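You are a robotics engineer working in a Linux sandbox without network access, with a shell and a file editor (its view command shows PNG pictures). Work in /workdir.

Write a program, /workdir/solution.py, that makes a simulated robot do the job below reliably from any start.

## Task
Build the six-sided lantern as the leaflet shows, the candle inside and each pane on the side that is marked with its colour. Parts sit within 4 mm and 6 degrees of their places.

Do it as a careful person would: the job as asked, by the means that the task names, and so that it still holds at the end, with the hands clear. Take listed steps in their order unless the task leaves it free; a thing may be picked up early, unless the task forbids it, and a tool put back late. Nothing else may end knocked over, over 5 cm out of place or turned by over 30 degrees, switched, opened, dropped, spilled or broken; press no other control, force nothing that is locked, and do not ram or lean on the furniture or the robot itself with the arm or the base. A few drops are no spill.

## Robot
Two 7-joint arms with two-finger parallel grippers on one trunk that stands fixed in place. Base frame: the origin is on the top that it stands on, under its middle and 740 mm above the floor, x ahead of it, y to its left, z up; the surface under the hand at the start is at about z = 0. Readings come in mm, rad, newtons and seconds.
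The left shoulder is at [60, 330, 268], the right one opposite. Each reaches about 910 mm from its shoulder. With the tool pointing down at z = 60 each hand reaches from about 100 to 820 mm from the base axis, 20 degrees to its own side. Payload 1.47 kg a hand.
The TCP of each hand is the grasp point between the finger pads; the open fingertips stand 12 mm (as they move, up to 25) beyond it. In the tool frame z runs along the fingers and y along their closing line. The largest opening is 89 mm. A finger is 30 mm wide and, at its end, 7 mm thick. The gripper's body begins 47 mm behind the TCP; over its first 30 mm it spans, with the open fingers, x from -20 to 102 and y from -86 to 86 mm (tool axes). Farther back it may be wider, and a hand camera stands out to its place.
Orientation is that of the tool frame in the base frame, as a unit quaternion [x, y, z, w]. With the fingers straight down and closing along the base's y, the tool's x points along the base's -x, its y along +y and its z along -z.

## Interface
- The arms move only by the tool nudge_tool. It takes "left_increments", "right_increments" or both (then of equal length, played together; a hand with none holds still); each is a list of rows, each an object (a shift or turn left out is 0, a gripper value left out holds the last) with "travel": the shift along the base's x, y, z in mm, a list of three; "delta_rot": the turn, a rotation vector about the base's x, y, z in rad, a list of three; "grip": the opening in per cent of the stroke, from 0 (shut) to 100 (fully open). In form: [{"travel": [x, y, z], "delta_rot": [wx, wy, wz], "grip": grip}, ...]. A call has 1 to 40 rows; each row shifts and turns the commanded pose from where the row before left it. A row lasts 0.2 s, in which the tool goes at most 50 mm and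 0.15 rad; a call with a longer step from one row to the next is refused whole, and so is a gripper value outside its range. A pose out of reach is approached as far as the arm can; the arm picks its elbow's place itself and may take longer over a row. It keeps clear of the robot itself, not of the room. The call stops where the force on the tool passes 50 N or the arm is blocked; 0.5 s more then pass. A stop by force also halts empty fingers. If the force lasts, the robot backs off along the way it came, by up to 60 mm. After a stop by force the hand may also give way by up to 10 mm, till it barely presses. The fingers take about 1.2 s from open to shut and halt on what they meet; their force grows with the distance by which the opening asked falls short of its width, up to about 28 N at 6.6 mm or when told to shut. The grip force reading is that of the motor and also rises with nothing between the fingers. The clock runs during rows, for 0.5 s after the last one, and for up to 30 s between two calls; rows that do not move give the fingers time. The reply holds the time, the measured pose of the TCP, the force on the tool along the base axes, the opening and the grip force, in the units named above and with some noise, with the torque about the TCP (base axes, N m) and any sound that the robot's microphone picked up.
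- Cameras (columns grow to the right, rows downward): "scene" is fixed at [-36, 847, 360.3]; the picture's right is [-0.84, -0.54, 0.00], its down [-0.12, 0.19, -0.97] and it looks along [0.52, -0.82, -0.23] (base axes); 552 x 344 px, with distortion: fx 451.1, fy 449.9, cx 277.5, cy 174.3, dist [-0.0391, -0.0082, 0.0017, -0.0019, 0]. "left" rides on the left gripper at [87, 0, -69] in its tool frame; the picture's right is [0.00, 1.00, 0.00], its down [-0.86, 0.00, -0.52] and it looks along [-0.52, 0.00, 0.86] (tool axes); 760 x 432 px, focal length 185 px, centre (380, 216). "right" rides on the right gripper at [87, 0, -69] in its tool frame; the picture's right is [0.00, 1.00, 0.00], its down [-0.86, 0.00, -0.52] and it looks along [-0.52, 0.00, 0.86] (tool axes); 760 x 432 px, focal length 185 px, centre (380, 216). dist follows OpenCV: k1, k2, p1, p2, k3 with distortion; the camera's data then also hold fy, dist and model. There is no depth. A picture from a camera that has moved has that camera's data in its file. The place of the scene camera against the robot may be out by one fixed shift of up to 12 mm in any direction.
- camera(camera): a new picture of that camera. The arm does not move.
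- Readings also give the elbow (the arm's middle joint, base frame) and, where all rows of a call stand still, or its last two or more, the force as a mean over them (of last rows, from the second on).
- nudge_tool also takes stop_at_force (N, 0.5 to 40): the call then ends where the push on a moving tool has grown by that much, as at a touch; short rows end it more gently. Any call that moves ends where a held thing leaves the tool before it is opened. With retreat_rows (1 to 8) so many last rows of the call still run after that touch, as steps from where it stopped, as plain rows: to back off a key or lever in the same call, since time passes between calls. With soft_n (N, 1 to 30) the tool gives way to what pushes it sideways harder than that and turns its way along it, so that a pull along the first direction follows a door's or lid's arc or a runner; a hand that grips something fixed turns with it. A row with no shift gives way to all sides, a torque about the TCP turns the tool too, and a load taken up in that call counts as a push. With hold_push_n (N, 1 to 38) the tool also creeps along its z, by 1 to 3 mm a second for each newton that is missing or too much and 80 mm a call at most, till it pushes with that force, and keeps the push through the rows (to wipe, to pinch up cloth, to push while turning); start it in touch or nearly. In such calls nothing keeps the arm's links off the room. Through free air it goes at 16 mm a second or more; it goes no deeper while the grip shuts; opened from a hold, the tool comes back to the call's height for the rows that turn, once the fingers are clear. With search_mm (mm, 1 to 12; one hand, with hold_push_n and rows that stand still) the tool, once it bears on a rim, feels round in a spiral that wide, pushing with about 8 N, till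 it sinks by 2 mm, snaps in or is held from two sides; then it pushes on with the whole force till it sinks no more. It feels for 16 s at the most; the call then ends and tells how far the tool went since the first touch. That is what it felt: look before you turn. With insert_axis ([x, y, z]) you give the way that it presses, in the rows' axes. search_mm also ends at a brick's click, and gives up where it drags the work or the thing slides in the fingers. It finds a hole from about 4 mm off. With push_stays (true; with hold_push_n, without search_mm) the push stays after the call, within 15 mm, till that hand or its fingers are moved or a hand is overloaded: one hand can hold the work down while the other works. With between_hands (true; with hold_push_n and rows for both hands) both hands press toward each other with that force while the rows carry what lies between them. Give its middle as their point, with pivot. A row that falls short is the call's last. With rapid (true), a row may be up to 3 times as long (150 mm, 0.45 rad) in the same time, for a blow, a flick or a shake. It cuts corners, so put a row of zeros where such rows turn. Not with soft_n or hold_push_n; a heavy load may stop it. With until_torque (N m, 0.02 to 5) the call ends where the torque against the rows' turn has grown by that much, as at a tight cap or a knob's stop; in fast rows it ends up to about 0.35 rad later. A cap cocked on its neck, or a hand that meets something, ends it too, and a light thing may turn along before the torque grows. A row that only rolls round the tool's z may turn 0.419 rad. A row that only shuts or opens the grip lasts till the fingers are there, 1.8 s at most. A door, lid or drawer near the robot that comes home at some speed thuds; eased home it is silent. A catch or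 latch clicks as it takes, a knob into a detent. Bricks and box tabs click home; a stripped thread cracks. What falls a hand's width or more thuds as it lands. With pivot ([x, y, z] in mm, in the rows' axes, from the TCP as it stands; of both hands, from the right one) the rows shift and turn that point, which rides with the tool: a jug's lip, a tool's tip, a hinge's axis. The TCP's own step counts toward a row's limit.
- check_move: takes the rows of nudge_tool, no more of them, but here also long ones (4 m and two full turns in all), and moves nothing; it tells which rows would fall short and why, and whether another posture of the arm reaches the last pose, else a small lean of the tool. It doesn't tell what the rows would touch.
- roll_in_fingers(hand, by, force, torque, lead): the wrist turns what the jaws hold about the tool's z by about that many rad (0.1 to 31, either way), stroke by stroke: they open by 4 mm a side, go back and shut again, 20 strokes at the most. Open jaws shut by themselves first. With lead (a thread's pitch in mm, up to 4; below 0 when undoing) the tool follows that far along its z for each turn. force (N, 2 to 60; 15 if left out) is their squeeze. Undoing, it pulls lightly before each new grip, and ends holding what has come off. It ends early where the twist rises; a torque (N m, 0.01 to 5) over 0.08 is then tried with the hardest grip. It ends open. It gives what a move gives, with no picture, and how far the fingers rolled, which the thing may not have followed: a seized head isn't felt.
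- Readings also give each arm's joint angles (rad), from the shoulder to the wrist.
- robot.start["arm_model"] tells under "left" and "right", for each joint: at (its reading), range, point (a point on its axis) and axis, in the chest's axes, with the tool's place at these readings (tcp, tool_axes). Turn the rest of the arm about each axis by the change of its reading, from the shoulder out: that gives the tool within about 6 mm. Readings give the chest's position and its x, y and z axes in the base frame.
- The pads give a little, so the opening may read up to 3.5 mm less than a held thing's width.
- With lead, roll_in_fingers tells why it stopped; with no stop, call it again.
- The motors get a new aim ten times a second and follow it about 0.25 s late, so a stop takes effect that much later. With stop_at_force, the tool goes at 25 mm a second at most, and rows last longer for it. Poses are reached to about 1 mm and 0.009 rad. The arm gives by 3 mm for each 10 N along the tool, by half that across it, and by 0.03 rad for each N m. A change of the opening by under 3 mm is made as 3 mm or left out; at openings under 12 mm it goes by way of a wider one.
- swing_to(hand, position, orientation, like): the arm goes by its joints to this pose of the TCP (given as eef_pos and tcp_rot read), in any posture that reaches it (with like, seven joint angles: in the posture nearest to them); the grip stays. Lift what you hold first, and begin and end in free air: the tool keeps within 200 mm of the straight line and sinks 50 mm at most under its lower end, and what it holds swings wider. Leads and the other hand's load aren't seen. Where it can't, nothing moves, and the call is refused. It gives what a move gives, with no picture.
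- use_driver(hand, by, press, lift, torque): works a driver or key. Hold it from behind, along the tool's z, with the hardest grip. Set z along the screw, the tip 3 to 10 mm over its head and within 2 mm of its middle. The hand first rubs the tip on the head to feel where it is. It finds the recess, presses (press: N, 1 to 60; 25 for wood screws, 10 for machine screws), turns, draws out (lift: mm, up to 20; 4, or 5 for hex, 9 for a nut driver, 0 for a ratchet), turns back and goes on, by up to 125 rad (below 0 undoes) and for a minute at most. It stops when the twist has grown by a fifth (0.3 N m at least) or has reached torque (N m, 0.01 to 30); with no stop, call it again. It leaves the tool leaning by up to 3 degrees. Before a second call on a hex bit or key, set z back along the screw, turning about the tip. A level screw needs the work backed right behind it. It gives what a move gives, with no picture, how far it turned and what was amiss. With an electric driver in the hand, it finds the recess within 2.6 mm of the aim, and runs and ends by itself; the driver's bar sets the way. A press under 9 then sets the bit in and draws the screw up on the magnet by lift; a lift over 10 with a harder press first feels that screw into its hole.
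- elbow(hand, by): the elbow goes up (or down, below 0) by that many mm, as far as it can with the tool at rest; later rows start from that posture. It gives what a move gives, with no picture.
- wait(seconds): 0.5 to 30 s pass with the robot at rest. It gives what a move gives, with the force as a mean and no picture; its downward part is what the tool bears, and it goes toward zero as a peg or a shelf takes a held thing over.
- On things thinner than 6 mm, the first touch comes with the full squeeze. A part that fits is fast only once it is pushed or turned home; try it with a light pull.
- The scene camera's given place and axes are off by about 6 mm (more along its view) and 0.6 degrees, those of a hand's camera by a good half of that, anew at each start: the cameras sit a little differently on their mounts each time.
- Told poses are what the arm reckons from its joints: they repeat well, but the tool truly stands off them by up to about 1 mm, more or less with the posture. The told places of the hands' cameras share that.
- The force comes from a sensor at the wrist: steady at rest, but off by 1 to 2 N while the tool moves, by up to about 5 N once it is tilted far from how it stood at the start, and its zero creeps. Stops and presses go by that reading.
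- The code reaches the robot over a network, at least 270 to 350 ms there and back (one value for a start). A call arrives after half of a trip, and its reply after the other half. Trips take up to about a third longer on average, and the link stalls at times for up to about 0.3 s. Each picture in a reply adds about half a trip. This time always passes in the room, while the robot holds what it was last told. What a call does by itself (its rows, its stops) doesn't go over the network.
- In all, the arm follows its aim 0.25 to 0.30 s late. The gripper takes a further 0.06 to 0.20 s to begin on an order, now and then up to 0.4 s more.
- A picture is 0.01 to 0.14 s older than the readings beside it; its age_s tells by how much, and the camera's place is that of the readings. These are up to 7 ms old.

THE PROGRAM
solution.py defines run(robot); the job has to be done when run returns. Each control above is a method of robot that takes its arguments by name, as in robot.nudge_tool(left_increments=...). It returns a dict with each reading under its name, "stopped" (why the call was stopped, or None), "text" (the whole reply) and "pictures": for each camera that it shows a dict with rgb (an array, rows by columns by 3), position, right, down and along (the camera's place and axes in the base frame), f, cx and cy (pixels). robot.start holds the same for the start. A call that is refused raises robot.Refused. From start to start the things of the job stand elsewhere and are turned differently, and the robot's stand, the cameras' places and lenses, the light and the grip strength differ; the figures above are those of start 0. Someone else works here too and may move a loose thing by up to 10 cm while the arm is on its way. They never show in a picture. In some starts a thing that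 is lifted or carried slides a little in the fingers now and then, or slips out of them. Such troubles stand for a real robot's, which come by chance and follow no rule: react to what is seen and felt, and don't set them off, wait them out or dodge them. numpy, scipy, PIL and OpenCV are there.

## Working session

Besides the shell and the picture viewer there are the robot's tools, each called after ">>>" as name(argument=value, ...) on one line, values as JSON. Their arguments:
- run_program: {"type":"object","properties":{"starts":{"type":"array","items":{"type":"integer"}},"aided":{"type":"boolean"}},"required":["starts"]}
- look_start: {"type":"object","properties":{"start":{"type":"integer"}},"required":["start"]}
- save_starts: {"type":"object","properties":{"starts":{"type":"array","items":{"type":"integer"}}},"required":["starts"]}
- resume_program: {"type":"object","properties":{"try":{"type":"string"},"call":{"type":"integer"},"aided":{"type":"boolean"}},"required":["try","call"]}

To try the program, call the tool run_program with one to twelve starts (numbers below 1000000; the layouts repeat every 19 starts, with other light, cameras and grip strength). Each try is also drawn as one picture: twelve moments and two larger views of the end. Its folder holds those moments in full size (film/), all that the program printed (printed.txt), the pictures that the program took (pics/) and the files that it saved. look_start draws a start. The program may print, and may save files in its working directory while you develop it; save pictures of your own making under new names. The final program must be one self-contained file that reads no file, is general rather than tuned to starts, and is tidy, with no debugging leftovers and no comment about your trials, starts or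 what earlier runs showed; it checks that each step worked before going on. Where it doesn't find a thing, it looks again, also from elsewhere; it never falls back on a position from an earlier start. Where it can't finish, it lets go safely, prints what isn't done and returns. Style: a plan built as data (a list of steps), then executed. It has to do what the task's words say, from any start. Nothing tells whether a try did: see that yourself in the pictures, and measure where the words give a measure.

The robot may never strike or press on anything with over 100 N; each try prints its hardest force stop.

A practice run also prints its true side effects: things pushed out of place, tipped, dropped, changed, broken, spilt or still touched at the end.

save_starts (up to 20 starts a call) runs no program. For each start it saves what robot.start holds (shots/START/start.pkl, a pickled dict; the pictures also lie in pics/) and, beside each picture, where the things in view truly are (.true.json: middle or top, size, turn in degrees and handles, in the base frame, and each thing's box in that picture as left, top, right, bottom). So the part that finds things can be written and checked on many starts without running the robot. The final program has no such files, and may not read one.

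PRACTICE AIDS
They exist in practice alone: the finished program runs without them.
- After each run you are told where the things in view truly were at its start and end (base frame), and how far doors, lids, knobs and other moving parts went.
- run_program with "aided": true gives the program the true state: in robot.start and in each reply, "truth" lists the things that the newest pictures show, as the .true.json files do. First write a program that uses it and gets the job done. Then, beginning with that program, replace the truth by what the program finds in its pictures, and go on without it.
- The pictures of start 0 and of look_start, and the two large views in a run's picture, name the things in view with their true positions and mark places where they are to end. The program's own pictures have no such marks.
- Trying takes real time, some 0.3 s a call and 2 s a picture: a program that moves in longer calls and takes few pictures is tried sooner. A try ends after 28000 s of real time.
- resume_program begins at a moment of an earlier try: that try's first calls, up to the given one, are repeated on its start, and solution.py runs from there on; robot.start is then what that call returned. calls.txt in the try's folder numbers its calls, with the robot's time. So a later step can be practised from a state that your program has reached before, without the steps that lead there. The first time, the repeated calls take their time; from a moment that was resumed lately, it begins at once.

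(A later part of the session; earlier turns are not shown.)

```bash
cd /workdir && sed -n 900,1450p solution.py
```

```text
    def level(self, back):
        """The tool pointing across to the other hand's side, that far back from where it would pass a part."""
        return tool_at(MEETING + [0, self.side * (back - 40), 0], self.side * 90) @ nodded(90)

    def polar(self, at):
        x, y = at[:2, 3] - self.shoulder
        return np.hypot(x, y), np.degrees(np.arctan2(y, x))

    def wrist(self, at):
        """The wrist's turn from the middle of its range, where the camera looks back at the shoulder."""
        return wrap(heading_of(at) - self.polar(at)[1] - 180)

    def looking_at(self, at, wrist, z):
        """The tool over a place with the wrist turned by that much, so that its camera has a good view of it."""
        heading = self.polar(at)[1] + 180 - self.side * wrist
        return tool_at(at[:3, 3] + 30 * place(yaw=heading)[:3, 0], heading, z)

    def arc(self, a, b, step=40.0, turn=7.5):
        """A path round the shoulder on which the wrist does not pass its stop."""
        ends = np.array([[*self.polar(at), at[2, 3], self.wrist(at)] for at in (a, b)])
        leans = [inverse(tool_at(at[:3, 3], heading_of(at))) @ at for at in (a, b)]
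        radius, azimuth, z, wrist = ends[1] - ends[0]
        length = np.linalg.norm([radius, np.radians(azimuth) * ends[:, 0].max(), z])
        angle = np.hypot(azimuth + wrist, np.linalg.norm(untwist(inverse(leans[0]) @ leans[1])[3:]))
        count = int(max(1, np.ceil(length / step), np.ceil(angle / turn)))
        path = []
        for share in (np.arange(count) + 1) / count:
            radius, azimuth, z, wrist = ends[0] + (ends[1] - ends[0]) * share
            spot = np.r_[self.shoulder + radius * place(yaw=azimuth)[:2, 0], z]
            path.append(tool_at(spot, azimuth + wrist + 180) @ blend(*leans, share))
        return path

    def route(self, a, b, **pace):
        """The path between two places: up if need be, across at a safe height and short of the leaflet, and down."""
        up, down = way_out(a, TRAVEL_HEIGHT), way_out(b, TRAVEL_HEIGHT)[::-1]
        across = [drawn_back(at) for at in self.arc(up[-1], down[0], **pace)]
        return through(up, **pace) + across + through(down, **pace)

    def posture(self, path, extra_room=0):
        """Joint angles at the path's beginning from which the arm can follow it with its elbow tucked in, or None."""
        azimuth, wrist = np.radians([self.polar(path[0])[1], self.wrist(path[0])])
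        for swivel in (0, 0.4, -0.4, 0.8, -0.8, 1.2, -1.2, 1.6, -1.6):
            seed = np.array([-self.side * azimuth + swivel, 0, -swivel, 1.9, 0, 1.25, self.side * wrist])
            joints = self.arm.solve(seed, path[0])
            if joints is not None and self.arm.follows(joints, path, self.elbow_room + extra_room):
                return joints
        return None

    def swing(self, path, joints=None):
        """Brings the hand up, and over to the high place where a path begins, in a posture that suits that path."""
        goal = path[0]
        for extra_room in EXTRA_ROOMS:
            joints = self.posture(path, extra_room) if joints is None else joints
        if joints is None:
            raise Trouble(f"the {self.name} arm does not reach there")
        self.rise()
        try:
            reply = self.robot.swing_to(hand=self.name, position=goal[:3, 3].tolist(), like=joints.tolist(),
                                        orientation=Rotation.from_matrix(goal[:3, :3]).as_quat().tolist())
        except self.robot.Refused as refusal:
            raise Trouble(f"the {self.name} arm cannot swing there ({refusal})")
        self.readings.update(reply)
        if reply["stopped"]:
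            raise Trouble(f"the {self.name} arm did not get there ({reply['stopped']})")

    def send(self, rows, opening=None, **options):
        """Plays the rows, and returns why they were stopped, if they were."""
        if opening is not None:
            rows = [dict(row, grip=float(np.clip(100 * opening / STROKE, 0, 100))) for row in rows]
        for first in range(0, len(rows), 40):
            reply = self.robot.nudge_tool(**{f"{self.name}_increments": rows[first:first + 40]}, **options)
            self.readings.update(reply)
            if reply["stopped"]:
                return reply["stopped"]
        return None

    def follow(self, path, opening=None):
        stopped = self.send(rows_along(self.at, path) + [{"travel": [0, 0, 0]}] * 2, opening)
        miss = untwist(inverse(path[-1]) @ self.at)
        if stopped or np.linalg.norm(miss[:3]) > 15 or np.linalg.norm(miss[3:]) > 4:
            raise Trouble(f"the {self.name} arm did not get there ({stopped or 'out of reach'})")

    def manages(self, path, extra_room):
        return self.arm.follows(np.array(self.read("joint angles")), path, self.elbow_room + extra_room + 15)

    def travel(self, goal):
        """Goes to the goal by a safe way, changing the arm's posture if that keeps the elbow tucked in."""
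        path = self.arc(self.at, goal, 25) if gap(self.at, goal) < 25 else self.route(self.at, goal)
        up, down = way_out(self.at, TRAVEL_HEIGHT + 50), way_out(goal, TRAVEL_HEIGHT + 50)[::-1]
        for extra_room in EXTRA_ROOMS:
            if self.manages(path, extra_room):
                return self.follow(path)
            joints = self.posture(down[:1] + through(down), extra_room)
            if joints is not None:
                self.follow(through(up, step=25))
                self.swing(down, joints)
                return self.follow(through(down, step=25))
        raise Trouble(f"the {self.name} arm cannot get there with this grip")

    def rise(self, step=40.0):
        if self.at[2, 3] < TRAVEL_HEIGHT - 10:
            self.glide(at_height(self.at, TRAVEL_HEIGHT), step=step)

    def glide(self, goal, opening=None, step=25.0):
        self.follow(straight(self.at, goal, step), opening)

    def settle(self, goal, within=0.3):
        """Comes to the goal as closely as the joints allow."""
        for attempt in range(5):
            miss = untwist(inverse(self.at) @ goal)
            if np.linalg.norm(miss[:2]) < within + 0.04 * attempt and abs(miss[2]) < 1 and abs(miss[3:]).max() < 0.35:
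                return
            self.glide(goal, step=12)
        if np.linalg.norm(self.at[:3, 3] - goal[:3, 3]) > 3:
            raise Trouble(f"the {self.name} arm is held back")

    def shift(self, by, step, opening=None, **options):
        """A straight move from the commanded place, which leaves a sideways press as it is."""
        count = int(max(1, np.ceil(np.linalg.norm(by) / step)))
        return self.send([{"travel": (np.array(by, float) / count).tolist()}] * count, opening, **options)

    def feel(self, by, step, force, **options):
        """Shifts by that much or till it touches, and tells whether it touched."""
        return self.shift(by, step, stop_at_force=force, **options) is not None

    def feel_down(self, by, step, force, **options):
        return by > 0.2 and self.feel([0, 0, -by], step, force, **options)

    def lower(self, goal, guarded):
        """Comes down to the goal, feeling its way over the last stretch; tells whether it got there untouched."""
        self.glide(raised(goal, np.clip(self.at[2, 3] - goal[2, 3], 0, guarded)))
        return not self.feel_down(self.at[2, 3] - goal[2, 3], 5, 5)

    def push_home(self, goal, depth):
        """Pushes the part down into a seat that deep, yielding sideways at its mouth.

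        Returns how far it stays short of the goal, or None if it meets nothing.
        """
        def short():
            return self.at[2, 3] - goal[2, 3]
        touched = (self.feel_down(short() - max(depth - 20, -7), 1.5, 10, soft_n=1)
                   or self.feel_down(short() - 8, 4, 8) or self.feel_down(short() + 7, 1.5, 8))
        return short() if touched else None

    def withdraw(self):
        """Takes a level hand back from the meeting place and aside."""
        if lean_of(self.at) > 70:
            self.glide(self.level(130))
            path = self.arc(self.at, self.aside())
            if self.manages(path, 0):
                self.follow(path)
            else:
                self.swing(path[-1:])

    def can_follow(self, path):
        reply = self.robot.check_move(**{f"{self.name}_increments": rows_along(self.at, path)})
        return f"{self.name} hand would fall short" not in reply

    def grip(self, opening):
        self.send([{}], opening)

    def close_on(self, goal, out, grasp):
        """Feels its way in to a grip and closes, or else backs out. Across a part it first finds what that lies on."""
        growth, self.grasp = finger_length(grasp.width) - finger_length(grasp.opening), grasp
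        touched = self.feel(goal[:3, 3] - self.at[:3, 3] - (growth + 5) * grasp.across * out, 5 - 2 * grasp.across, 5)
        if not touched or grasp.across and (self.at[:3, 3] - goal[:3, 3]) @ out < 4:
            if grasp.across:
                self.shift(growth * out, 3)
            else:
                self.settle(goal)
            self.grip(0)
            if self.holds():
                return True
            self.grip(grasp.opening)
        self.shift(60 * out, 10)
        return False

    def holds(self):
        return abs(self.read("opening") - self.grasp.width) < min(4, self.grasp.width / 2)

    def let_go(self):
        self.part.left_at, self.part = self.at, None
        self.grip(self.grasp.opening)

    def look(self):
        view = View(self.robot.camera(camera=self.name)["pictures"][self.name], self.mount, self.read("opening"))
        self.offset = view.tool[:3, 3] - self.read("eef_pos")
        return view

    def hold(self, held, seemed=None):
        """Notes the part's place in the tool frame and, after an inspection, where the hand's own camera put it."""
        self.known = self.held = held
        self.seemed = seemed

    def has_slid(self, view, others):
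        """Whether the part has moved in the fingers by more than their own camera can follow.

        That camera is a poor judge along the tool's x, so there it leaves alone what an inspection has shown.
        """
        if not self.holds():
            raise Trouble("it slipped out of the fingers")
        seems, inspected = fit_in_hand(view, self.part, self.known, others), self.seemed is not None
        expected = [self.known, self.seemed] if inspected else [self.known]
        if seems is None or min(np.linalg.norm(seems[:3, 3] - at[:3, 3]) for at in expected) > 4:
            return True
        change = untwist(seems @ inverse(self.known))
        self.held = twist(change * [0, 1, 1, 1, 0, 1] if inspected else change) @ self.known
        return False


# ---------------------------------------------------------------- what stands on the table

@dataclass
class Kind:
    name: str
    shape: Shape            # as it is seen from close by
    standing: Shape         # as it is seen on a plinth or holder
    rough: Shape            # as it is seen when it may lie anyhow
    tone: str
    rolls: bool
    period: int             # the turn after which it is the same again
    grip: float             # the TCP's height above its foot
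    width: float            # what the jaws close on
    opening: float          # the jaws' gap on the way in
    turns: dict             # the headings that the hand may have against it, each with its cost
    tries: list             # rounds of shifts along and across the hand, and turns, with which it is offered to a seat
    lying_grips: range      # how far from its foot it may be picked up when it lies
    low_grip: float         # up to where such a grip leaves room for the other hand


ANY_TURN = dict.fromkeys(range(0, 360, 15), 0)
GROOVE_IN_SIGHT = {30: 0, 60: 0, 90: 40, -30: 0, -60: 0, -90: 40}       # at a right angle the jaws may twist a post
POST_TURNS = {**GROOVE_IN_SIGHT, **dict.fromkeys((0, 120, 150, 180, -150, -120), 60)}


def in_rounds(*offsets):
    """Rounds of tries. Each begins at the place that is seen; the later ones go on with two offsets, both ways."""
    both_ways = [tuple(sign * value for value in offset) for offset in offsets for sign in (1, -1)]
    return [2 * [(0, 0, 0)]] + [[(0, 0, 0)] + both_ways[k:k + 4] for k in range(0, len(both_ways), 4)]


SHIFTS = in_rounds((1.2, 0, 0), (0, 1.2, 0), (2.5, 0, 0), (0, 2.5, 0), (4, 0, 0))
TWISTS = in_rounds((2.5, 0, 0), (0, 0, 4), (0, 0, 8), (0, 2, 0), (2.5, 0, 4), (2.5, 0, -4), (0, 0, 12), (5, 0, 0))
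KINDS = {kind.name: kind for kind in (
    Kind("candle", CANDLE, CANDLE, CANDLE, "pale", rolls=True, period=45, grip=42, width=38, opening=62,
         turns=ANY_TURN, tries=SHIFTS, lying_grips=range(0, 45, 11), low_grip=0),
    Kind("post", POST, standing_post_shape(), round_post_shape(), "brass", rolls=True, period=360, grip=107, width=18,
         opening=36, turns=POST_TURNS, tries=TWISTS, lying_grips=range(11, 122, 11), low_grip=55),
    Kind("pane", PANE, loose_pane_shape(), PANE, "glass", rolls=False, period=180, grip=90, width=4, opening=22,
         turns={0: 0, 180: 0}, tries=SHIFTS, lying_grips=range(10, 99, 11), low_grip=43),
    Kind("roof", ROOF, ROOF, ROOF, "brass", rolls=False, period=60, grip=95, width=20.4, opening=45,
         turns=ANY_TURN, tries=SHIFTS, lying_grips=range(0), low_grip=0))}

# A place for a part on a thing, and how far the part sinks into it.
Seat = namedtuple("Seat", "thing local depth")


class Part:
    """A part of the kit. It lies at its local place on a thing, or is on its way."""

    def __init__(self, kind, home):
        self.kind, self.home = KINDS[kind], home
        self.colour, self.thing, self.local = None, None, None
        self.fitted, self.in_doubt, self.failures, self.evidence = False, False, 0, 0.0
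        self.left_at, self.missed_at = None, []         # where a hand last had it, and where grips on it failed
        self.laid_at = []                               # where it has been set down on the table
        self.searches = 0                               # how often it has been looked for since it was last touched
        self.views = []                                 # those that show it, if it has gone astray
        self.move_to(home.thing, home.local)

    def move_to(self, thing, local=None):
        if self.thing:
            self.thing.parts.remove(self)
        self.thing, self.local = thing, local
        if thing:
            thing.parts.append(self)

    @property
    def at(self):
        return self.thing.at @ self.local

    @property
    def middle(self):
        return self.at @ place(*self.kind.rough.filling.mean(0))

    @property
    def tone(self):
        return self.colour or self.kind.tone


class Thing:
    """What stands on the table as one: a plinth or holder with the parts in it, or a part by itself."""

    def __init__(self, name, body, period):
        self.name, self.body, self.period = name, body, period
        self.at, self.parts = None, []
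        self.freedom = np.array([1, 1, 0, 0, 0, period > 0], float)
        self.least_share = 0.6 if period else 0.45

    def shape(self, without=None):
        shape = Shape().add(self.body, np.eye(4))
        for part in self.parts:
            if part is not without:
                shape.add(part.kind.standing, part.local)
        return shape


class Table:
    def __init__(self):
        self.plinth = Thing("plinth", plinth_shape(), 60)
        self.ground = Thing("table", Shape(), 0)            # bears the parts that have gone astray
        self.ground.at = np.eye(4)
        self.things, self.parts, self.marks = [self.plinth], [], None
        for thing, kind, slots, depth in ((Thing("roof", Shape(), 60), "roof", [np.eye(4)], 0),
                                          (Thing("post holder", POST_HOLDER, 180), "post", POST_SLOTS, TENON),
                                          (Thing("pane holder", PANE_HOLDER, 180), "pane", PANE_SLOTS, 16),
                                          (Thing("candle", Shape(), 0), "candle", [np.eye(4)], 0)):
            self.things.append(thing)
            self.parts += [Part(kind, Seat(thing, slot, depth)) for slot in slots]

    def shape(self, without=None):
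        """All that has been found, in the base frame, but for one thing or part."""
        shape = Shape()
        for thing in self.things + [self.ground]:
            if thing.at is not None and thing is not without:
                shape.add(thing.shape(without), thing.at)
        return shape

    @property
    def span(self):
        """From where to where along y the kit stands; beyond that the table may end, or there may be a wall."""
        middles = [thing.at[1, 3] for thing in self.things]
        return min(middles) - 100, max(middles) + 80

    def overhang(self, points):
        return abs(points[:, 1] - points[:, 1].clip(*self.span)).max()

    def spare(self, kind, colour=None):
        """The parts of that kind and colour which are not yet in the lantern."""
        return [part for part in self.parts
                if not part.fitted and part.kind.name == kind and colour in (None, part.colour)]

    def free_seats(self, step):
        """The step's seats that are still empty; of the sides, the one with its mark next to the last part."""
        fitted = [part for part in self.plinth.parts if part.fitted]
        places = [at for k, at in enumerate(step.seats) if not step.colour or self.marks[k] == step.colour]
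        places = [at for at in places if all(part.kind.name != step.kind or gap(part.local, at) > 5 for part in fitted)]
        if step.colour:
            places = [min(places, key=lambda at: gap(at, fitted[-1].local))]
        return [Seat(self.plinth, at, step.depth) for at in places]

    def search(self, views, thing, near=False, calibrated=True):
        """The best fit of a thing to the views, anywhere or near its last place; None if none is good.

        Before the cameras are calibrated it is fitted to one view only, in which it may seem to float or be sunk.
        """
        shape, others = thing.shape(), self.shape(without=thing)
        area, yaws = WORK_AREA, np.arange(0, max(thing.period, 5), 5)
        if near:
            area = thing.at[:2, 3] + np.array([[-140], [140]])
            yaws = yaw_of(thing.at) + (np.arange(-45, 46, 5) if thing.period else yaws)
        freedom, found = thing.freedom + [0, 0, 0.5 * (not calibrated), 0, 0, 0], []
        for at in likely_places(views, shape, area, yaws):
            best = best_views(views, shape, at, others, 2 if calibrated else 1)
            one = fit_in_turn(best, shape, snap(best[:1], shape, [at], others, 8 * thing.freedom), others, freedom)
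            if one.share > thing.least_share + 0.05 and one.count >= 30:
                found.append((one.share + colour_match(best, shape, one.at, others), one))
        return max(found, key=lambda pair: pair[0])[1] if found else None

    def track(self, view, thing, load):
        """Brings a thing's place up to date from one view, and tells whether it was seen."""
        shape, others = thing.shape(), self.shape(without=thing).add(load, view.tool)
        found = fit([view], shape, snap([view], shape, [thing.at], others, 7 * thing.freedom, toll=2), others,
                    4 * thing.freedom)
        if found.share > thing.least_share and found.count >= 15:
            thing.at = found.at
        return thing.at is found.at or not shape.solids

    def locate(self, views, part, guesses):
        """The best fit of a single part to the views, near one of these places; the earlier ones are likelier."""
        shape, others = part.kind.shape, self.shape(without=part)
        freedom = np.array([1, 1, 3, 2, 2, 2 * (part.kind.name != "candle")])
        starts = [snap(views, shape, [at], others, [0, 0, 2, 0, 0, 0]) for at in guesses]
        fits = [fit(views, shape, at, others, freedom) for at in starts]
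        return fits[np.argmax([found.share - 0.02 * k for k, found in enumerate(fits)])]

    def sits(self, views, part):
        """Whether the views show the part down in its seat."""
        found = self.locate(views, part, [raised(part.at, z) for z in range(0, 17, 4)])
        miss = untwist(inverse(part.at) @ found.at)
        colour = colour_votes(views, [part.tone], apply(part.at, part.kind.rough.filling), self.shape(without=part))[0]
        return found.share > 0.65 and colour > 0.25 and np.linalg.norm(miss[:3]) < 3.5 and np.linalg.norm(miss[3:]) < 5

    def find_seated(self, views, part, seats):
        """Tells whether the views show a part in one of these seats, and notes that."""
        for seat in seats:
            part.move_to(seat.thing, seat.local)
            found, before = self.search(views, seat.thing, near=seat.depth > 0), seat.thing.at
            seat.thing.at = found.at if found else before
            if self.sits(best_views(views, part.kind.shape, part.at, self.shape(without=part), 3), part):
                part.fitted = seat.thing is self.plinth
                return True
            seat.thing.at = seat.thing.at if seat.depth else before
        part.move_to(None)
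        return False

    def find_stray(self, views, part, seats, least_worth):
        """Tells whether the views show a part anywhere and anyhow, perhaps askew in a seat, and notes that."""
        kind, others = part.kind, self.shape(without=part)
        known = [other for other in self.parts if other.thing and other is not part]
        maps = [unexplained(view, part, known) for view in views]
        spots = [apply(seat.thing.at @ seat.local, kind.rough.corners.mean(0)) for seat in seats]
        spots += blobs(views, maps, part.left_at)
        trials = [fill_blob(views, maps, kind.rough, spot, aloft) for spot, aloft in product(spots, (2, 150))]
        most, found = max(votes for _, votes in trials), []
        for at, votes in trials:
            if votes > 0:
                best = best_views(views, kind.rough, at, others)
                found.append((fit_loose(best, kind, at, others), best, 0.2 * votes / most))

        def worth(one):
            return worth_of(*one[:2], part, others) + one[2]

        found = [(best_nearby(*one[:2], part, others), *one[1:]) for one in sorted(found, key=worth)[-2:]]
        best = max(found, key=worth, default=None)
        if best and worth(best) > least_worth and best[0].share > 0.6:
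            self.note_stray(part, best[1], best[0].at)
        return part.thing is self.ground

    def note_stray(self, part, views, at):
        part.views, points, others = views, part.kind.rough.filling, self.shape(without=part)
        at = levelled(views, part.kind.rough, at, others)
        if part.kind.name == "post" and lean_of(at) < 60:
            at = turned_by_grooves(views, at, others)
        lifted = [raised(at, by) for by in np.arange(0, 6, 0.5)]
        sunk = [-min(others.clearance(apply(at, points)).min(), apply(at, points)[:, 2].min(), 0) for at in lifted]
        part.move_to(self.ground, lifted[np.argmin(sunk + 0.1 * np.arange(len(sunk)))])

    def track_stray(self, view, part):
        """Brings a stray part's place up to date with one more view, and tells whether that shows it."""
        views, others = part.views[-5:] + [view], self.shape(without=part)
        at = fit_loose(views, part.kind, part.at, others, reaches=(2.5, 1.5, 1, 1)).at
        self.note_stray(part, views, at)
        return fit([view], part.kind.rough, at, others, np.ones(6), reaches=(1.5, 1)).share > 0.4

    def read_grooves(self, view):
        """A post stands in its slot either way round; the notches in its top tell which."""
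        for post in self.parts:
            if post.kind.name == "post" and post.thing is post.home.thing:
                if view.shows(apply(post.at, np.vstack(NOTCHES)), Shape(), self.shape(without=post)).all():
                    post.evidence += notch_contrast(view, post.at)
                if post.evidence < 0:
                    post.local, post.evidence = post.local @ place(yaw=180), -post.evidence
                    post.home = post.home._replace(local=post.home.local @ place(yaw=180))

    def read_colours(self, views):
        """Reads the colours of the plinth's marks and of the panes, and tells whether they are all clear."""
        panes = self.spare("pane")
        marks = [apply(self.plinth.at @ place(yaw=60 * k + 30), MARK) for k in range(6)]
        faces = [(apply(pane.at, PANE_FACE), self.shape(without=pane)) for pane in panes]
        others = self.shape(without=self.plinth)
        self.marks = two_of_each([colour_votes(views, MARK_TONES, mark, others) for mark in marks])
        colours = two_of_each([colour_votes(views, COLOURS, *face) for face in faces])
        if not (self.marks and colours):
            return False
        for k, (pane, colour) in enumerate(zip(panes, colours)):
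            pane.colour = colour
            self.plinth.body.patch(MARK_TONES[COLOURS.index(self.marks[k])], apply(place(yaw=60 * k + 30), MARK))
        return True


# ---------------------------------------------------------------- choosing a grip

# In the part's frame: the tool's place and the direction from which it comes. A grip serves to "seat" the part, to
# "pass" it to the other hand, or only to "move" it to where there is more room.
Grip = namedtuple("Grip", "tool out across purpose width opening cost")
Way = namedtuple("Way", "hand part grip seat joints path")
CAMERA_HOUSING = block(np.linspace(62, 106, 5), np.linspace(-24, 24, 5), np.linspace(-150, -56, 9))
TILTS = {0: 0, -10: 25, -20: 60, -30: 110, -36: 170, 10: 40, 20: 80}
WRIST_RANGE = 140.0
OTHER_SHOULDER_ROOM = 235.0
BASE_REACH = 105.0          # the leaflet stands at least this far behind the middle of the plinth or a holder


def grips_from_above(part):
    kind, up = part.kind, np.array([0, 0, 1])
    for (turn, turn_cost), (tilt, tilt_cost) in product(kind.turns.items(), TILTS.items()):
        tool = tool_at([0, 0, kind.grip], turn) @ nodded(tilt)
        yield Grip(tool, up, False, "seat", kind.width, kind.opening, turn_cost + tilt_cost)
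        for shift in (0, 7, -7, 14, -14, 21, -21) if kind.name == "pane" and part.thing.name == "table" else ():
            yield Grip(place(shift, 0, 16) @ tool, up, False, "move", kind.width, 14, 400 + 3 * abs(shift) + tilt_cost)


def grips_from_across(part):
    """Grips on a part that lies, with the fingertips no deeper than what it lies on."""
    kind, length = part.kind, part.kind.rough.corners[:, 2].max()
    for reverse, from_foot, tilt, play in product((False, True), kind.lying_grips, (0, 20, 40, -20), (18, 9)):
        end, height = (end_for_end(np.eye(4), length), length - from_foot) if reverse else (np.eye(4), from_foot)
        passes = tilt == 0 and height <= kind.low_grip and (kind.name == "pane" or not reverse)
        cost = 300 + kind.low_grip - height if passes else 600 + abs(from_foot - np.mean(kind.lying_grips))
        cost += 2 * abs(tilt) + 8 * (18 - play)
        (x, y, _), up = (part.at @ end)[2, :3], part.at[2, :3]
        for turn in np.degrees(np.arctan2(y, x)) + np.arange(-30, 31, 15) if kind.rolls else range(0, 360, 90):
            depth, width, _ = np.ptp(apply(place(yaw=-turn), kind.rough.corners), axis=0)
            tips = [depth / 2 - min(depth, 35) + 16 * abs(np.sin(np.radians(tilt))), 0, height + 12 * np.sign(tilt)]
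            tool = end @ place(yaw=turn) @ tool_at(tips, 0) @ nodded(90 + tilt) @ place(z=-finger_length(width))
            out = unit(up - up @ tool[:3, 1] * tool[:3, 1])
            yield Grip(tool, out, True, "pass" if passes else "move", width, width + play, cost)


@cache
def whole_hand(opening):
    return gripper_shape(opening).solid(CAMERA_HOUSING)


def room_for(hand_shape, tool, obstacles):
    """How near the hand at that place comes to these points; below 0 where they are inside it."""
    points = apply(inverse(tool), obstacles)
    points = points[(points[:, 2] < 45) & (np.linalg.norm(points, axis=1) < 220)]
    return hand_shape.clearance(points).min(initial=99)


def crowding(hand_shape, tool, obstacles):
    """The cost of coming nearer to the obstacles than is comfortable."""
    room = room_for(hand_shape, tool, obstacles)
    return 40 * max(0.0, 8 - room) + 120 * max(0.0, -1 - room)


def kit_points(table, part):
    """Points on all the kit but this part."""
    shape = table.shape(without=part)
    others = [apply(other.at, other.kind.rough.filling) for other in table.parts if other.thing and other is not part]
    return np.vstack([shape.edges[::2, 0], shape.corners, *others])


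def robot_points(hands):
    """Points on the robot's columns."""
    columns = [(*hand.shoulder, 70) for hand in hands] + [(0, 0, 45)]
    return np.vstack([ring(radius, z) + [x, y, 0] for x, y, radius in columns for z in range(10, 340, 25)])


def leaflet_points(table, at, reach):
    """Points on the leaflet if it stood as near as it can behind something of that reach at this place."""
    x, y = at[:2, 3]
    foot = max(x + reach, LEAFLET_FOOT, (table.plinth.at[0, 3] + BASE_REACH) * (abs(y - table.plinth.at[1, 3]) < 150))
    wall = block([foot], y + np.arange(-150, 151, 20), range(0, 260, 20))
    return wall + np.outer(wall[:, 2], [0.5, 0, 0])


def room_points(table, part, hands):
    """Points on the robot, on a hand that holds the part out, and on the leaflet behind the part and the plinth."""
```

```bash
cd /workdir && sed -n 1450,2012p solution.py
```

```text
    """Points on the robot, on a hand that holds the part out, and on the leaflet behind the part and the plinth."""
    return np.vstack([robot_points(hands), *(apply(hand.at, CAMERA_HOUSING) for hand in hands if hand.part),
                      leaflet_points(table, part.at, 100 if part.kind.name == "roof" else 55),
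                      leaflet_points(table, table.plinth.at, BASE_REACH)])


def is_blocked(hand_shape, tool, kit, solids):
    """Whether the hand at that place would be in the table or in the kit."""
    corners = apply(tool, hand_shape.corners)
    return min(corners[:, 2].min(), solids.clearance(corners).min(), room_for(hand_shape, tool, kit)) < -1.5


def grips_by_cost(table, part, seats, hands):
    """All the ways to get the part from where it is to one of the seats, the most comfortable first."""
    astray, kit, solids = part.thing is table.ground, kit_points(table, part), table.shape(without=part)
    obstacles = np.vstack([kit, room_points(table, part, hands)])
    at_seat = np.vstack([kit[kit[:, 2] < POST_TOP + 20], robot_points(hands),
                         leaflet_points(table, seats[0].thing.at, BASE_REACH)])
    turned = [seat._replace(local=seat.local @ place(yaw=yaw))
              for seat in seats for yaw in range(0, 360, part.kind.period)]
    found = []
    for grip in [*grips_from_above(part), *(grips_from_across(part) if astray else ())]:
        start, opened, shut = part.at @ grip.tool, whole_hand(round(grip.opening) - 3), whole_hand(round(grip.width))
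        if min(-start[2, 2], part.at[2, :3] @ grip.out) < 0.55:
            continue
        stages = [(opened, 2), (shut, 2), (opened, 20), (opened, 45)]
        if astray and any(is_blocked(shape, backed_off(part, grip, by), kit, solids) for shape, by in stages):
            continue
        start_cost = grip.cost + crowding(opened, start, obstacles) + lean_of(start) * (1 + 2 * astray)
        start_cost += 150 * sum(abs(untwist(inverse(start) @ at)).max() < 8 for at in part.missed_at)
        for hand, other in (hands, hands[::-1]):
            if grip.purpose != "seat":
                seat, end = None, hand.level(0) if grip.purpose == "pass" else at_height(start, TRAVEL_HEIGHT)
                shoulder_room = max(hand.polar(seat.thing.at @ seat.local)[0] for seat in seats)
            else:
                seat = min(turned, key=lambda seat: abs(hand.wrist(seat.thing.at @ seat.local @ grip.tool)))
                end = seat.thing.at @ seat.local @ grip.tool
                shoulder_room = other.polar(end)[0]
            wrist = max(abs(hand.wrist(at)) for at in (start, end))
            awkward = wrist > WRIST_RANGE or min(shoulder_room, other.polar(start)[0]) < OTHER_SHOULDER_ROOM
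            if not hand.part and (astray or not awkward):
                reach = max(hand.polar(start)[0] - other.polar(start)[0], 0) + 0.2 * hand.polar(end)[0]
                end_cost = max(crowding(shape, end, at_seat) for shape in (opened, shut))
                cost = start_cost + end_cost + 0.5 * wrist + reach + 400 * awkward
                found.append((cost, hand, grip, seat, end))
    return sorted(found, key=lambda way: way[0])


def backed_off(part, grip, by):
    """The tool's place that far from the grip, on the line along which it comes."""
    return part.at @ place(*by * grip.out) @ grip.tool


def ways(table, part, seats, hands, highest_cost=2500):
    """Yields the grips that an arm can carry through, with a liking for those which keep its elbow tucked in."""
    options, given = grips_by_cost(table, part, seats, hands), set()
    trials = [(option[0] + toll, k, room) for k, option in enumerate(options) for room, toll in EXTRA_ROOMS.items()]
    for cost, k, extra_room in sorted(trials)[:500]:
        _, hand, grip, seat, end = options[k]
        near = backed_off(part, grip, 75)
        over = at_height(near, max(TRAVEL_HEIGHT, near[2, 3] + 30))
        path = [over] + straight(over, near, 60) + [backed_off(part, grip, 0), near, over]
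        onward = hand.route(over, end, step=70, turn=25) if seat else []
        joints = hand.posture(path + onward, extra_room) if cost < highest_cost and k not in given else None
        if joints is not None:
            given.add(k)
            yield Way(hand, part, grip, seat, joints, path if any(one.part for one in hands) else path + onward)


def clear_places(table, hand, hands):
    """Yields places for the tool at which the part that it holds rests on the table, the roomiest first.

    A lying part should not point at the shoulder, or the wrist could not turn far enough to stand it up.
    """
    x, _, z = hand.held[:3, 2]
    nod = nodded(wrap(np.degrees(np.arctan2(z, x)) + 90 * (not hand.grasp.across), 180))
    load, fingers = apply(hand.held, hand.part.kind.rough.filling[::4]), whole_hand(round(hand.grasp.opening)).corners
    obstacles, found = cKDTree(np.vstack([kit_points(table, hand.part), robot_points(hands)])[:, :2]), []
    for radius, azimuth, wrist in product(range(260, 560, 20), range(-40, 80, 5), range(-120, 121, 30)):
        outward = place(yaw=-hand.side * azimuth)[:2, 0]
        tool = tool_at(hand.shoulder + radius * outward, 180 + wrist - hand.side * azimuth, 0) @ nod
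        part = apply(tool, load)
        points = np.vstack([part, apply(tool, fingers)])
        if 170 < points[:, 0].min() and points[:, 0].max() < LEAFLET_FOOT:
            room = min(obstacles.query(points[:, :2])[0].min(), 45)
            cost = 0.02 * gap(tool, hand.at) + 0.03 * abs(wrist) + 20 * ((tool @ hand.held)[:2, 2] @ outward < -0.2)
            cost += 15 * any(gap(tool, at) < 60 for at in hand.part.laid_at) + 0.4 * table.overhang(part)
            found.append((cost - room, raised(tool, -points[:, 2].min())))
    for _, tool in sorted(found, key=lambda one: one[0]):
        if hand.posture(straight(at_height(tool, TRAVEL_HEIGHT), tool, 70)) is not None:
            yield tool


def level_room(points, obstacles):
    """How much room these points have on average, seen from above."""
    return np.minimum(cKDTree(obstacles[:, :2]).query(points[:, :2])[0], 45).mean()


def shoves(table, part, hands):
    """Yields ways to shove a part that cannot be gripped to where it has more room, the most promising first."""
    body, solids, kit = apply(part.at, part.kind.rough.filling), table.shape(without=part), kit_points(table, part)
    obstacles, middle = np.vstack([kit, room_points(table, part, hands)]), body.mean(0)
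    finger, found = whole_hand(0), []
    least = min(solids.clearance(body).min(), 0) - 2
    stances = [tool_at([0, 0, 16 * abs(np.sin(np.radians(tilt)))], turn) @ nodded(tilt) @ place(z=-finger_length(0))
               for turn, tilt in product(range(0, 360, 90), (0, -25, 25, 45))]
    for bearing, length in product(range(0, 360, 15), (45, 75, 110)):
        along = place(yaw=bearing)[:3, 0]
        if any(solids.clearance(body + by * along).min() < least for by in range(15, length + 1, 15)):
            continue
        if middle[0] + length * along[0] < 130:
            continue
        shoved = body + length * along
        gain = level_room(shoved, obstacles) - 0.05 * length - 0.2 * table.overhang(shoved)
        for tip, aside in product({1, DECK + 3, max(1, middle[2] - 10)}, (0, -12, 12)):
            track = place(*middle[:2], tip, bearing) @ place(y=aside)
            ahead = apply(inverse(track), body)
            ahead = ahead[(abs(ahead[:, 1]) < 10) & (ahead[:, 2] > 1)]
            for stance in stances if len(ahead) else ():
                start = track @ place(ahead[:, 0].min() - 26) @ stance
                tried = sum(gap(start, at) < 20 for at in part.missed_at)
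                cost = 0.1 * abs(aside) + 0.03 * abs(tip - middle[2]) + 0.15 * lean_of(start) + 30 * tried
                found.append((cost - gain, start, along, length))
    for _, start, along, length in sorted(found, key=lambda one: one[0]):
        line = [frame(start[:3, :3], start[:3, 3] + by * along) for by in np.linspace(0, length + 15, 6)]
        meets = min(room_for(finger, at, body) for at in line[1:4]) < -0.5 < room_for(finger, start, body) - 3
        if meets and not any(is_blocked(finger, at, obstacles, solids) for at in line + [raised(start, 40)]):
            path = [at_height(line[0], TRAVEL_HEIGHT), *line, at_height(line[-1], TRAVEL_HEIGHT)]
            for hand in sorted(hands, key=lambda hand: abs(hand.polar(start)[0] - 380)):
                joints = hand.posture(path) if abs(hand.wrist(start)) < WRIST_RANGE else None
                if joints is not None:
                    yield Way(hand, part, None, None, joints, path)


# ---------------------------------------------------------------- the job

# The leaflet's steps: which part goes in, its possible places on the plinth, and how far it sinks in there.
Step = namedtuple("Step", "kind colour seats depth")
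PLAN = [Step("candle", None, [place(z=RECESS_FLOOR)], DECK - RECESS_FLOOR),
        *[Step("post", None, SOCKETS, TENON)] * 6,
        *[Step("pane", colour, SIDES, POST_TOP - DECK) for colour in 2 * COLOURS],
        Step("roof", None, [place(z=POST_TOP - ROOF_SKIRT)], ROOF_SKIRT)]
MOVES, PATIENCE = 30, 3000  # the most moves and seconds that are spent on one step

# Where the hands go to look over the table: x, y, z and heading. The further rounds serve if something is missing.
LOOK_OUTS = [[(460, -260, 330, 190), (450, 180, 330, 180), (420, 450, 330, 200), (450, -50, 330, 180)],
             [(300, -200, 300, 150), (330, 300, 300, 240), (480, 330, 300, 120), (330, 60, 300, 200)],
             [(450, -150, 300, 260), (450, 80, 300, 100), (300, 450, 300, 150), (280, -50, 300, 230)]]
PASSING_LOOKS = [(50, 110), (110, 0), (0, 0)]                                # the wrist's turn and the way aside
CALIBRATION_LOOKS = [(100, 280), (100, 170), (0, 170), (-100, 170)]         # the wrist's turn and the height


class Builder:
    def __init__(self, robot):
        self.readings = dict(robot.start)
        self.hands = Hand(robot, "left", self.readings), Hand(robot, "right", self.readings)
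        self.table = Table()

    def other(self, hand):
        return self.hands[hand is self.hands[0]]

    def make_room(self, hand, path):
        """Takes the other hand out of the way of this one's path, unless it is holding a part out."""
        other = self.other(hand)
        aside = np.clip(260 + max(other.side * at[1, 3] for at in path), 0, 460)
        if other.side * other.at[1, 3] < aside - 15 and not other.part:
            other.swing([other.aside(max(aside, 330))])

    def bring(self, hand, path, joints=None):
        """Swings an empty hand to the beginning of a path."""
        self.make_room(hand, path)
        hand.swing(path, joints)

    def look_over(self, look_outs):
        """Views from these places, each with the hand that took it."""
        views = []
        for x, y, z, heading in look_outs:
            hand = self.hands[y < 0]
            self.bring(hand, [tool_at([x, y, z], heading)])
            views.append((hand, hand.look()))
        return views

    def look_round(self, spot):
        """Views of a spot from three sides, as far as the nearer hand gets there."""
        spot = place(spot[0, 3], np.clip(spot[1, 3], *self.table.span))
        hand, views = min(self.hands, key=lambda hand: abs(hand.polar(spot)[0] - 380)), []
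        for wrist in (100, 0, -100):
            try:
                self.bring(hand, [hand.looking_at(spot, wrist, TRAVEL_HEIGHT)])
                views.append(hand.look())
            except Trouble:
                continue
        return views

    def survey(self):
        """Finds the kit, calibrates both cameras on the plinth, and reads the colours."""
        table, seen, calibrated = self.table, [], False
        for look_outs in LOOK_OUTS:
            seen += self.look_over(look_outs)
            if not calibrated:
                found = table.search([view for _, view in seen], table.plinth, calibrated=False)
                if not found:
                    continue
                table.plinth.at, calibrated = at_height(found.at, 0), True
                seen += [(hand, view) for hand in self.hands[::-1] for view in self.calibrate(hand)]
                for hand, view in seen:
                    view.mount = hand.mount
            views = [view for _, view in seen]
            for thing in table.things:
                if thing.at is None:
                    found = table.search(views, thing)
                    thing.at = found and found.at
            if all(thing.at is not None for thing in table.things) and table.read_colours(views):
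                for view in views:
                    table.read_grooves(view)
                return
        missing = [thing.name for thing in table.things if thing.at is None]
        raise Trouble(f"not found: {', '.join(missing)}" if missing else "the colours cannot be told apart")

    def calibrate(self, hand):
        """Works out how the hand's camera sits on its mount from views round the plinth, and returns these."""
        plinth = self.table.plinth
        for _ in range(3):
            self.bring(hand, [hand.looking_at(plinth.at, *look) for look in CALIBRATION_LOOKS])
            sightings = []
            for look in CALIBRATION_LOOKS:
                hand.follow(hand.arc(hand.at, hand.looking_at(plinth.at, *look)))
                view = hand.look()
                found = self.table.search([view], plinth, near=True, calibrated=False)
                if found:
                    plinth.at = at_height(found.at, 0)
                    sightings.append((view, found.at))
            found = len(sightings) > 2 and fit_mount(sightings, plinth.body)
            if found and found.share > 0.7:
                hand.mount, plinth.at = sightings[0][0].mount, found.at
                return [view for view, _ in sightings]
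        raise Trouble(f"the {hand.name} camera gives no clear view of the plinth")

    def watch(self, hand, thing, wary=True):
        """Takes a look that brings the held part's place and the thing's up to date, and tells whether all is well.

        If either has moved much, the hand leaves its place to find out how.
        """
        view = hand.look()
        if hand.part and hand.has_slid(view, self.table.shape()) and wary:
            self.inspect(hand)
            return False
        load = Shape().add(hand.part.kind.shape, hand.held) if hand.part else Shape()
        if thing and not self.table.track(view, thing, load):
            self.find_again(hand, thing)
            return False
        if not hand.part:
            self.table.read_grooves(view)
        return True

    def find_again(self, hand, thing):
        """Looks for a thing that is no longer where it was, from above and from both sides."""
        hand.rise()
        above, views = hand.at, []
        for aside in (0, 110, -110):
            try:
                hand.travel(place(y=hand.side * aside) @ above)
            except Trouble:
                continue
            views.append(hand.look())
            found = self.table.search(views, thing, near=True)
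            if found:
                thing.at = found.at
                return
        raise Trouble(f"the {thing.name} is out of sight")

    def inspect(self, hand):
        """Shows the held part to the other hand's camera, which sees from the side how it sits between the pads."""
        other, part = self.other(hand), hand.part
        spot = MEETING + [0, hand.side * 55, 60]
        hand.travel(place(*spot, 180 - heading_of(hand.at)) @ frame(hand.at[:3, :3], np.zeros(3)))
        path = [other.aside()] + other.arc(other.aside(), other.level(130))
        other.swing(path)
        other.follow(path)
        views = [hand.look(), other.look()]
        other.withdraw()
        if not hand.holds():
            raise Trouble("it slipped out of the fingers")
        held = fit_from_two_sides(views, part, inverse(hand.grasp.tool))
        if held is not None:
            seemed = fit_in_hand(views[0], part, held, self.table.shape())
            hand.hold(held, held if seemed is None else seemed)

    def approach(self, options):
        """Brings a hand to the beginning of the first of these ways that is open, and returns that way."""
        for way in islice(options, 20):
            with suppress(Trouble):
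                self.bring(way.hand, way.path, way.joints)
                if way.hand.can_follow(way.path):
                    return way
        raise NoWay("no hand gets at it")

    def close_in(self, way):
        """Goes to the part and closes on it, unless a closer look calls for another way; tells whether it did."""
        hand, part, grip, planned = way.hand, way.part, way.grip, way.part.at
        for back in (max(200 - (planned @ grip.tool)[2, 3], 75) if lean_of(planned) < 15 else 75, 50):
            hand.glide(backed_off(part, grip, back), grip.opening)
            if part.thing is not self.table.ground:
                if not self.watch(hand, part.thing):
                    return False
            elif not self.table.track_stray(hand.look(), part):
                raise Trouble("it is not where it was seen")
            if abs(untwist(inverse(planned) @ part.at)).max() > 15:
                hand.rise()
                return False
        hand.settle(backed_off(part, grip, 45), within=1.0)
        if not hand.close_on(backed_off(part, grip, 0), part.at[:3, :3] @ grip.out, grip):
            raise Trouble("the fingers did not get hold of it")
        return True

    def take(self, way):
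        """Picks the part up, out of the other hand if that has it; tells whether it did."""
        hand, part, grip = way.hand, way.part, way.grip
        try:
            if not self.close_in(way):
                return False
        except Trouble:
            part.missed_at.append(backed_off(part, grip, 0))
            raise
        miss, out = (inverse(hand.at) @ backed_off(part, grip, 0))[:3, 3], part.at[:3, :3] @ grip.out
        hand.part, part.in_doubt, part.searches = part, True, 0
        hand.hold(place(miss[0], 0, miss[2]) @ inverse(grip.tool))
        part.move_to(None)
        if self.other(hand).part:
            self.other(hand).let_go()
            self.other(hand).withdraw()
        stopped = hand.shift(25 * out, 5)
        if stopped:
            raise Trouble(stopped)
        hand.rise(step=15)
        return True

    def pass_over(self, giver, seats):
        """Holds a part upright that was picked up lying, and takes it by its top with the other hand.

        Returns the way on: to one of the seats if that is easy, or else back to the part's holder.
        """
        taker, part, table = self.other(giver), giver.part, self.table
        self.make_room(giver, [giver.level(0)])
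        giver.travel(giver.level(130))
        giver.glide(giver.level(0))
        spot, views = giver.at @ giver.held, [giver.look()]
        looks = [place(y=taker.side * aside) @ taker.looking_at(spot, wrist, MEETING[2] + 190)
                 for wrist, aside in PASSING_LOOKS]
        self.bring(taker, looks)
        for look in looks:
            taker.follow(taker.arc(taker.at, look))
            views.append(taker.look())
        held = fit_from_two_sides(views, part, giver.held) if giver.holds() else None
        if held is None:
            raise Trouble("it is not seen in the fingers")
        giver.hold(held)
        at, table.ground.body = views[0].tool @ held, views[0].gripper
        with suppress(NoWay):
            table.note_stray(part, views, end_for_end(at, PANE_HEIGHT) if part.colour and at[2, 2] < 0 else at)
            for _ in range(3):
                options = chain(ways(table, part, seats, self.hands, 700), ways(table, part, [part.home], self.hands))
                way = self.approach(way for way in options if way.seat)
                if self.take(way):
                    table.ground.body = Shape()
                    return way
        raise Trouble("the other hand cannot take it")

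    def offer(self, hand, seat, along, across, turn):
        """One try to push the held part into its seat, a little off the place that is seen; tells if it went in."""
        hides_seat = hand.part.kind.name == "roof"

        def goal():
            at = seat.thing.at @ seat.local @ place(yaw=turn) @ inverse(hand.held)
            return frame(np.eye(3), place(yaw=heading_of(at))[:3, :2] @ [along, across]) @ at

        def stand_point():
            radius = hand.polar(goal())[0]
            about_shoulder = place(*hand.shoulder, yaw=hand.side * np.degrees(120 * hides_seat / radius))
            return at_height(about_shoulder @ inverse(place(*hand.shoulder)) @ goal(), TRAVEL_HEIGHT)

        for wary in (True, True, False, False):
            hand.travel(stand_point())
            if not self.watch(hand, seat.thing, wary):
                continue
            hand.travel(at_height(goal(), TRAVEL_HEIGHT))
            if not hand.lower(raised(goal(), seat.depth + 10), 25):
                self.inspect(hand)
            elif self.watch(hand, None if hides_seat else seat.thing, wary):
                break
        else:
            raise Trouble("it cannot be lined up with its place")
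        hand.settle(raised(goal(), seat.depth + 10))
        near_enough = np.clip(seat.depth / 3, 4, 7)
        short = hand.push_home(goal(), seat.depth)
        if short is not None and near_enough < short < seat.depth - 5:
            short = hand.push_home(goal(), seat.depth)
        if not hand.holds():
            raise Trouble("it slipped out of the fingers")
        if short is not None and short < near_enough:
            return True
        hand.shift([0, 0, max(10, goal()[2, 3] + seat.depth + 10 - hand.at[2, 3])], 4)
        return False

    def put(self, hand, seat):
        """Puts the held part into a seat and lets go of it. Between the rounds of tries it is inspected."""
        part = hand.part
        for count, offsets in enumerate(part.kind.tries if seat.thing is self.table.plinth else part.kind.tries[:2]):
            if count:
                self.inspect(hand)
            if any(self.offer(hand, seat, *offset) for offset in offsets):
                hand.let_go()
                part.move_to(seat.thing, seat.local)
                hand.shift([0, 0, 60], 10)
                return
        raise Trouble("it does not go into its place")

    def confirm(self, hand, part):
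        """Looks at a part that has been let go of, from up to three sides, till it is seen to sit in its place."""
        spot, heading, inward = hand.at[:3, 3], heading_of(hand.at), -np.sign(hand.wrist(hand.at))
        for turn in (60, 100, 140):
            hand.travel(tool_at(spot, heading + inward * turn))
            view = hand.look()
            if self.table.track(view, part.thing, Shape()) and self.table.sits([view], part):
                part.fitted = True
                return
        raise Trouble("it is not seen to sit in its place")

    def lay_down(self, hand):
        """Sets the held part down on the table where it has most room."""
        for goal in islice(clear_places(self.table, hand, self.hands), 0, 100, 10):
            with suppress(Trouble):
                self.make_room(hand, [goal])
                hand.travel(raised(goal, 50))
                hand.part.laid_at.append(goal)
                break
        if hand.holds():
            hand.feel_down(hand.at[2, 3], 4, 4)
        hand.let_go()

    def free_hands(self):
        """Leaves both hands empty, upright and above the kit. A held part goes back to its holder if it can."""
        self.table.ground.body = Shape()
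        for hand in sorted(self.hands, key=lambda hand: hand.part is not None):
            if hand.part:
                hand.part.move_to(None)
            if hand.part and hand.holds() and not hand.grasp.across:
                with suppress(Trouble):
                    self.make_room(hand, [hand.part.home.thing.at])
                    self.put(hand, hand.part.home)
            if hand.part and hand.holds():
                self.lay_down(hand)
            elif hand.part:
                hand.let_go()
            hand.withdraw()
            hand.rise(step=15)

    def look_for(self, part, seats):
        """Finds out where a part is after a mishap: back in its holder, in one of its seats, or astray."""
        self.free_hands()
        spot = part.left_at = part.middle if part.thing else part.left_at
        seats = [part.home] + [seat for seat in seats if gap(spot, seat.thing.at @ seat.local) < 40]
        views = self.look_round(spot)
        if not (views and self.table.find_seated(views, part, seats)):
            for look_outs, least_worth in zip(LOOK_OUTS, (1.0, 0.9, 0.8)):
                views += [view for _, view in self.look_over(look_outs)]
                if self.table.find_seated(views, part, seats) or self.table.find_stray(views, part, seats, least_worth):
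                    break
        part.in_doubt, part.searches = False, part.searches + 1

    def fetch(self, part, seats):
        """Takes a part to one of the seats, or at least out of a tight spot."""
        way = self.approach(ways(self.table, part, seats, self.hands))
        if self.take(way):
            way = self.pass_over(way.hand, seats) if way.grip.purpose == "pass" else way
            if way.seat:
                self.put(way.hand, way.seat)
            if part.thing is self.table.plinth:
                self.confirm(way.hand, part)

    def shove(self, part):
        """Shoves a stray part gently with shut fingers to where it has more room."""
        way = self.approach(shoves(self.table, part, self.hands))
        hand, start, end = way.hand, way.path[1], way.path[-2]
        part.in_doubt, part.searches = True, 0
        part.missed_at.append(start)
        hand.glide(at_height(start, 170), opening=0)
        hand.settle(at_height(start, 165), within=1.0)
        if hand.feel_down(hand.at[2, 3] - start[2, 3] + 3, 4, 4):
            hand.shift([0, 0, 1], 1)
        if hand.at[2, 3] > start[2, 3] + 8:
            raise Trouble("the fingers do not get down beside it")
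        along = end[:3, 3] - start[:3, 3]
        hand.feel(along, 4, 4)
        hand.shift(-6 * unit(along), 3)

    def moves(self, part, step, turn):
        """Yields what may be done next with a part, each with its rank.

        The steps take their turns, but a part gone astray comes first. If it is hemmed in on its holder, the others
        there do. It is shoved if there is no grip for it, or if grips keep failing.
        """
        seats, astray = self.table.free_seats(step), part.thing is self.table.ground
        if part.in_doubt or part.searches < 3 and (astray or not part.thing):
            yield (-1 if part.in_doubt else 4,), part, partial(self.look_for, part, seats)
        if part.thing:
            nearness = min(hand.polar(part.at)[0] for hand in self.hands)
            yield (0 if astray else 2, turn, part.failures, nearness), part, partial(self.fetch, part, seats)
        if astray and part.kind.lying_grips:
            hemmed_in, often_missed = gap(part.middle, part.home.thing.at) < 80, len(part.missed_at) % 3 == 2
            yield (3 if hemmed_in else -0.5 if often_missed else 1,), part, partial(self.shove, part)

    def make_move(self, moves):
        """Makes the best of the moves for which there is a way, and returns the part that it concerned."""
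        for _, part, act in sorted(moves, key=lambda move: move[0]):
            try:
                act()
            except NoWay:
                continue
            except Trouble as trouble:
                print(f"{name_of(part.colour, part.kind.name)}: {trouble}")
                part.in_doubt = True
            return part
        raise Trouble("no hand gets at the next part")

    def advance(self, steps):
        """Works at these steps till one is done, and returns it."""
        step_of = {part: step for step in steps[::-1] for part in self.table.spare(step.kind, step.colour)}
        deadline = self.readings["time_s"] + PATIENCE
        for _ in range(MOVES):
            part = self.make_move(move for part, step in step_of.items()
                                  for move in self.moves(part, step, steps.index(step)))
            if part.fitted:
                return step_of[part]
            if self.readings["time_s"] > deadline:
                break
            part.failures += 1
        raise Trouble(f"no {steps[0].kind} can be got into its place")

    def stand_clear(self):
        """Lets go of what is still held, and takes both hands up and aside."""
        for act in (self.free_hands, *(partial(hand.swing, [hand.aside()]) for hand in self.hands)):
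            try:
                act()
            except (Trouble, self.hands[0].robot.Refused) as trouble:
                print(trouble)


def name_of(colour, kind):
    return f"{colour} {kind}" if colour else kind


def run(robot):
    builder, to_do = Builder(robot), list(PLAN)
    try:
        builder.survey()
        while to_do:
            to_do.remove(builder.advance([step for step in to_do if step.kind == to_do[0].kind]))
    except (Trouble, robot.Refused) as trouble:
        print(f"Stopped: {trouble}.")
    builder.stand_clear()
    left = ", ".join(name_of(step.colour, step.kind) for step in to_do)
    print(f"Not done: {left}." if to_do else "The lantern is built.")
```

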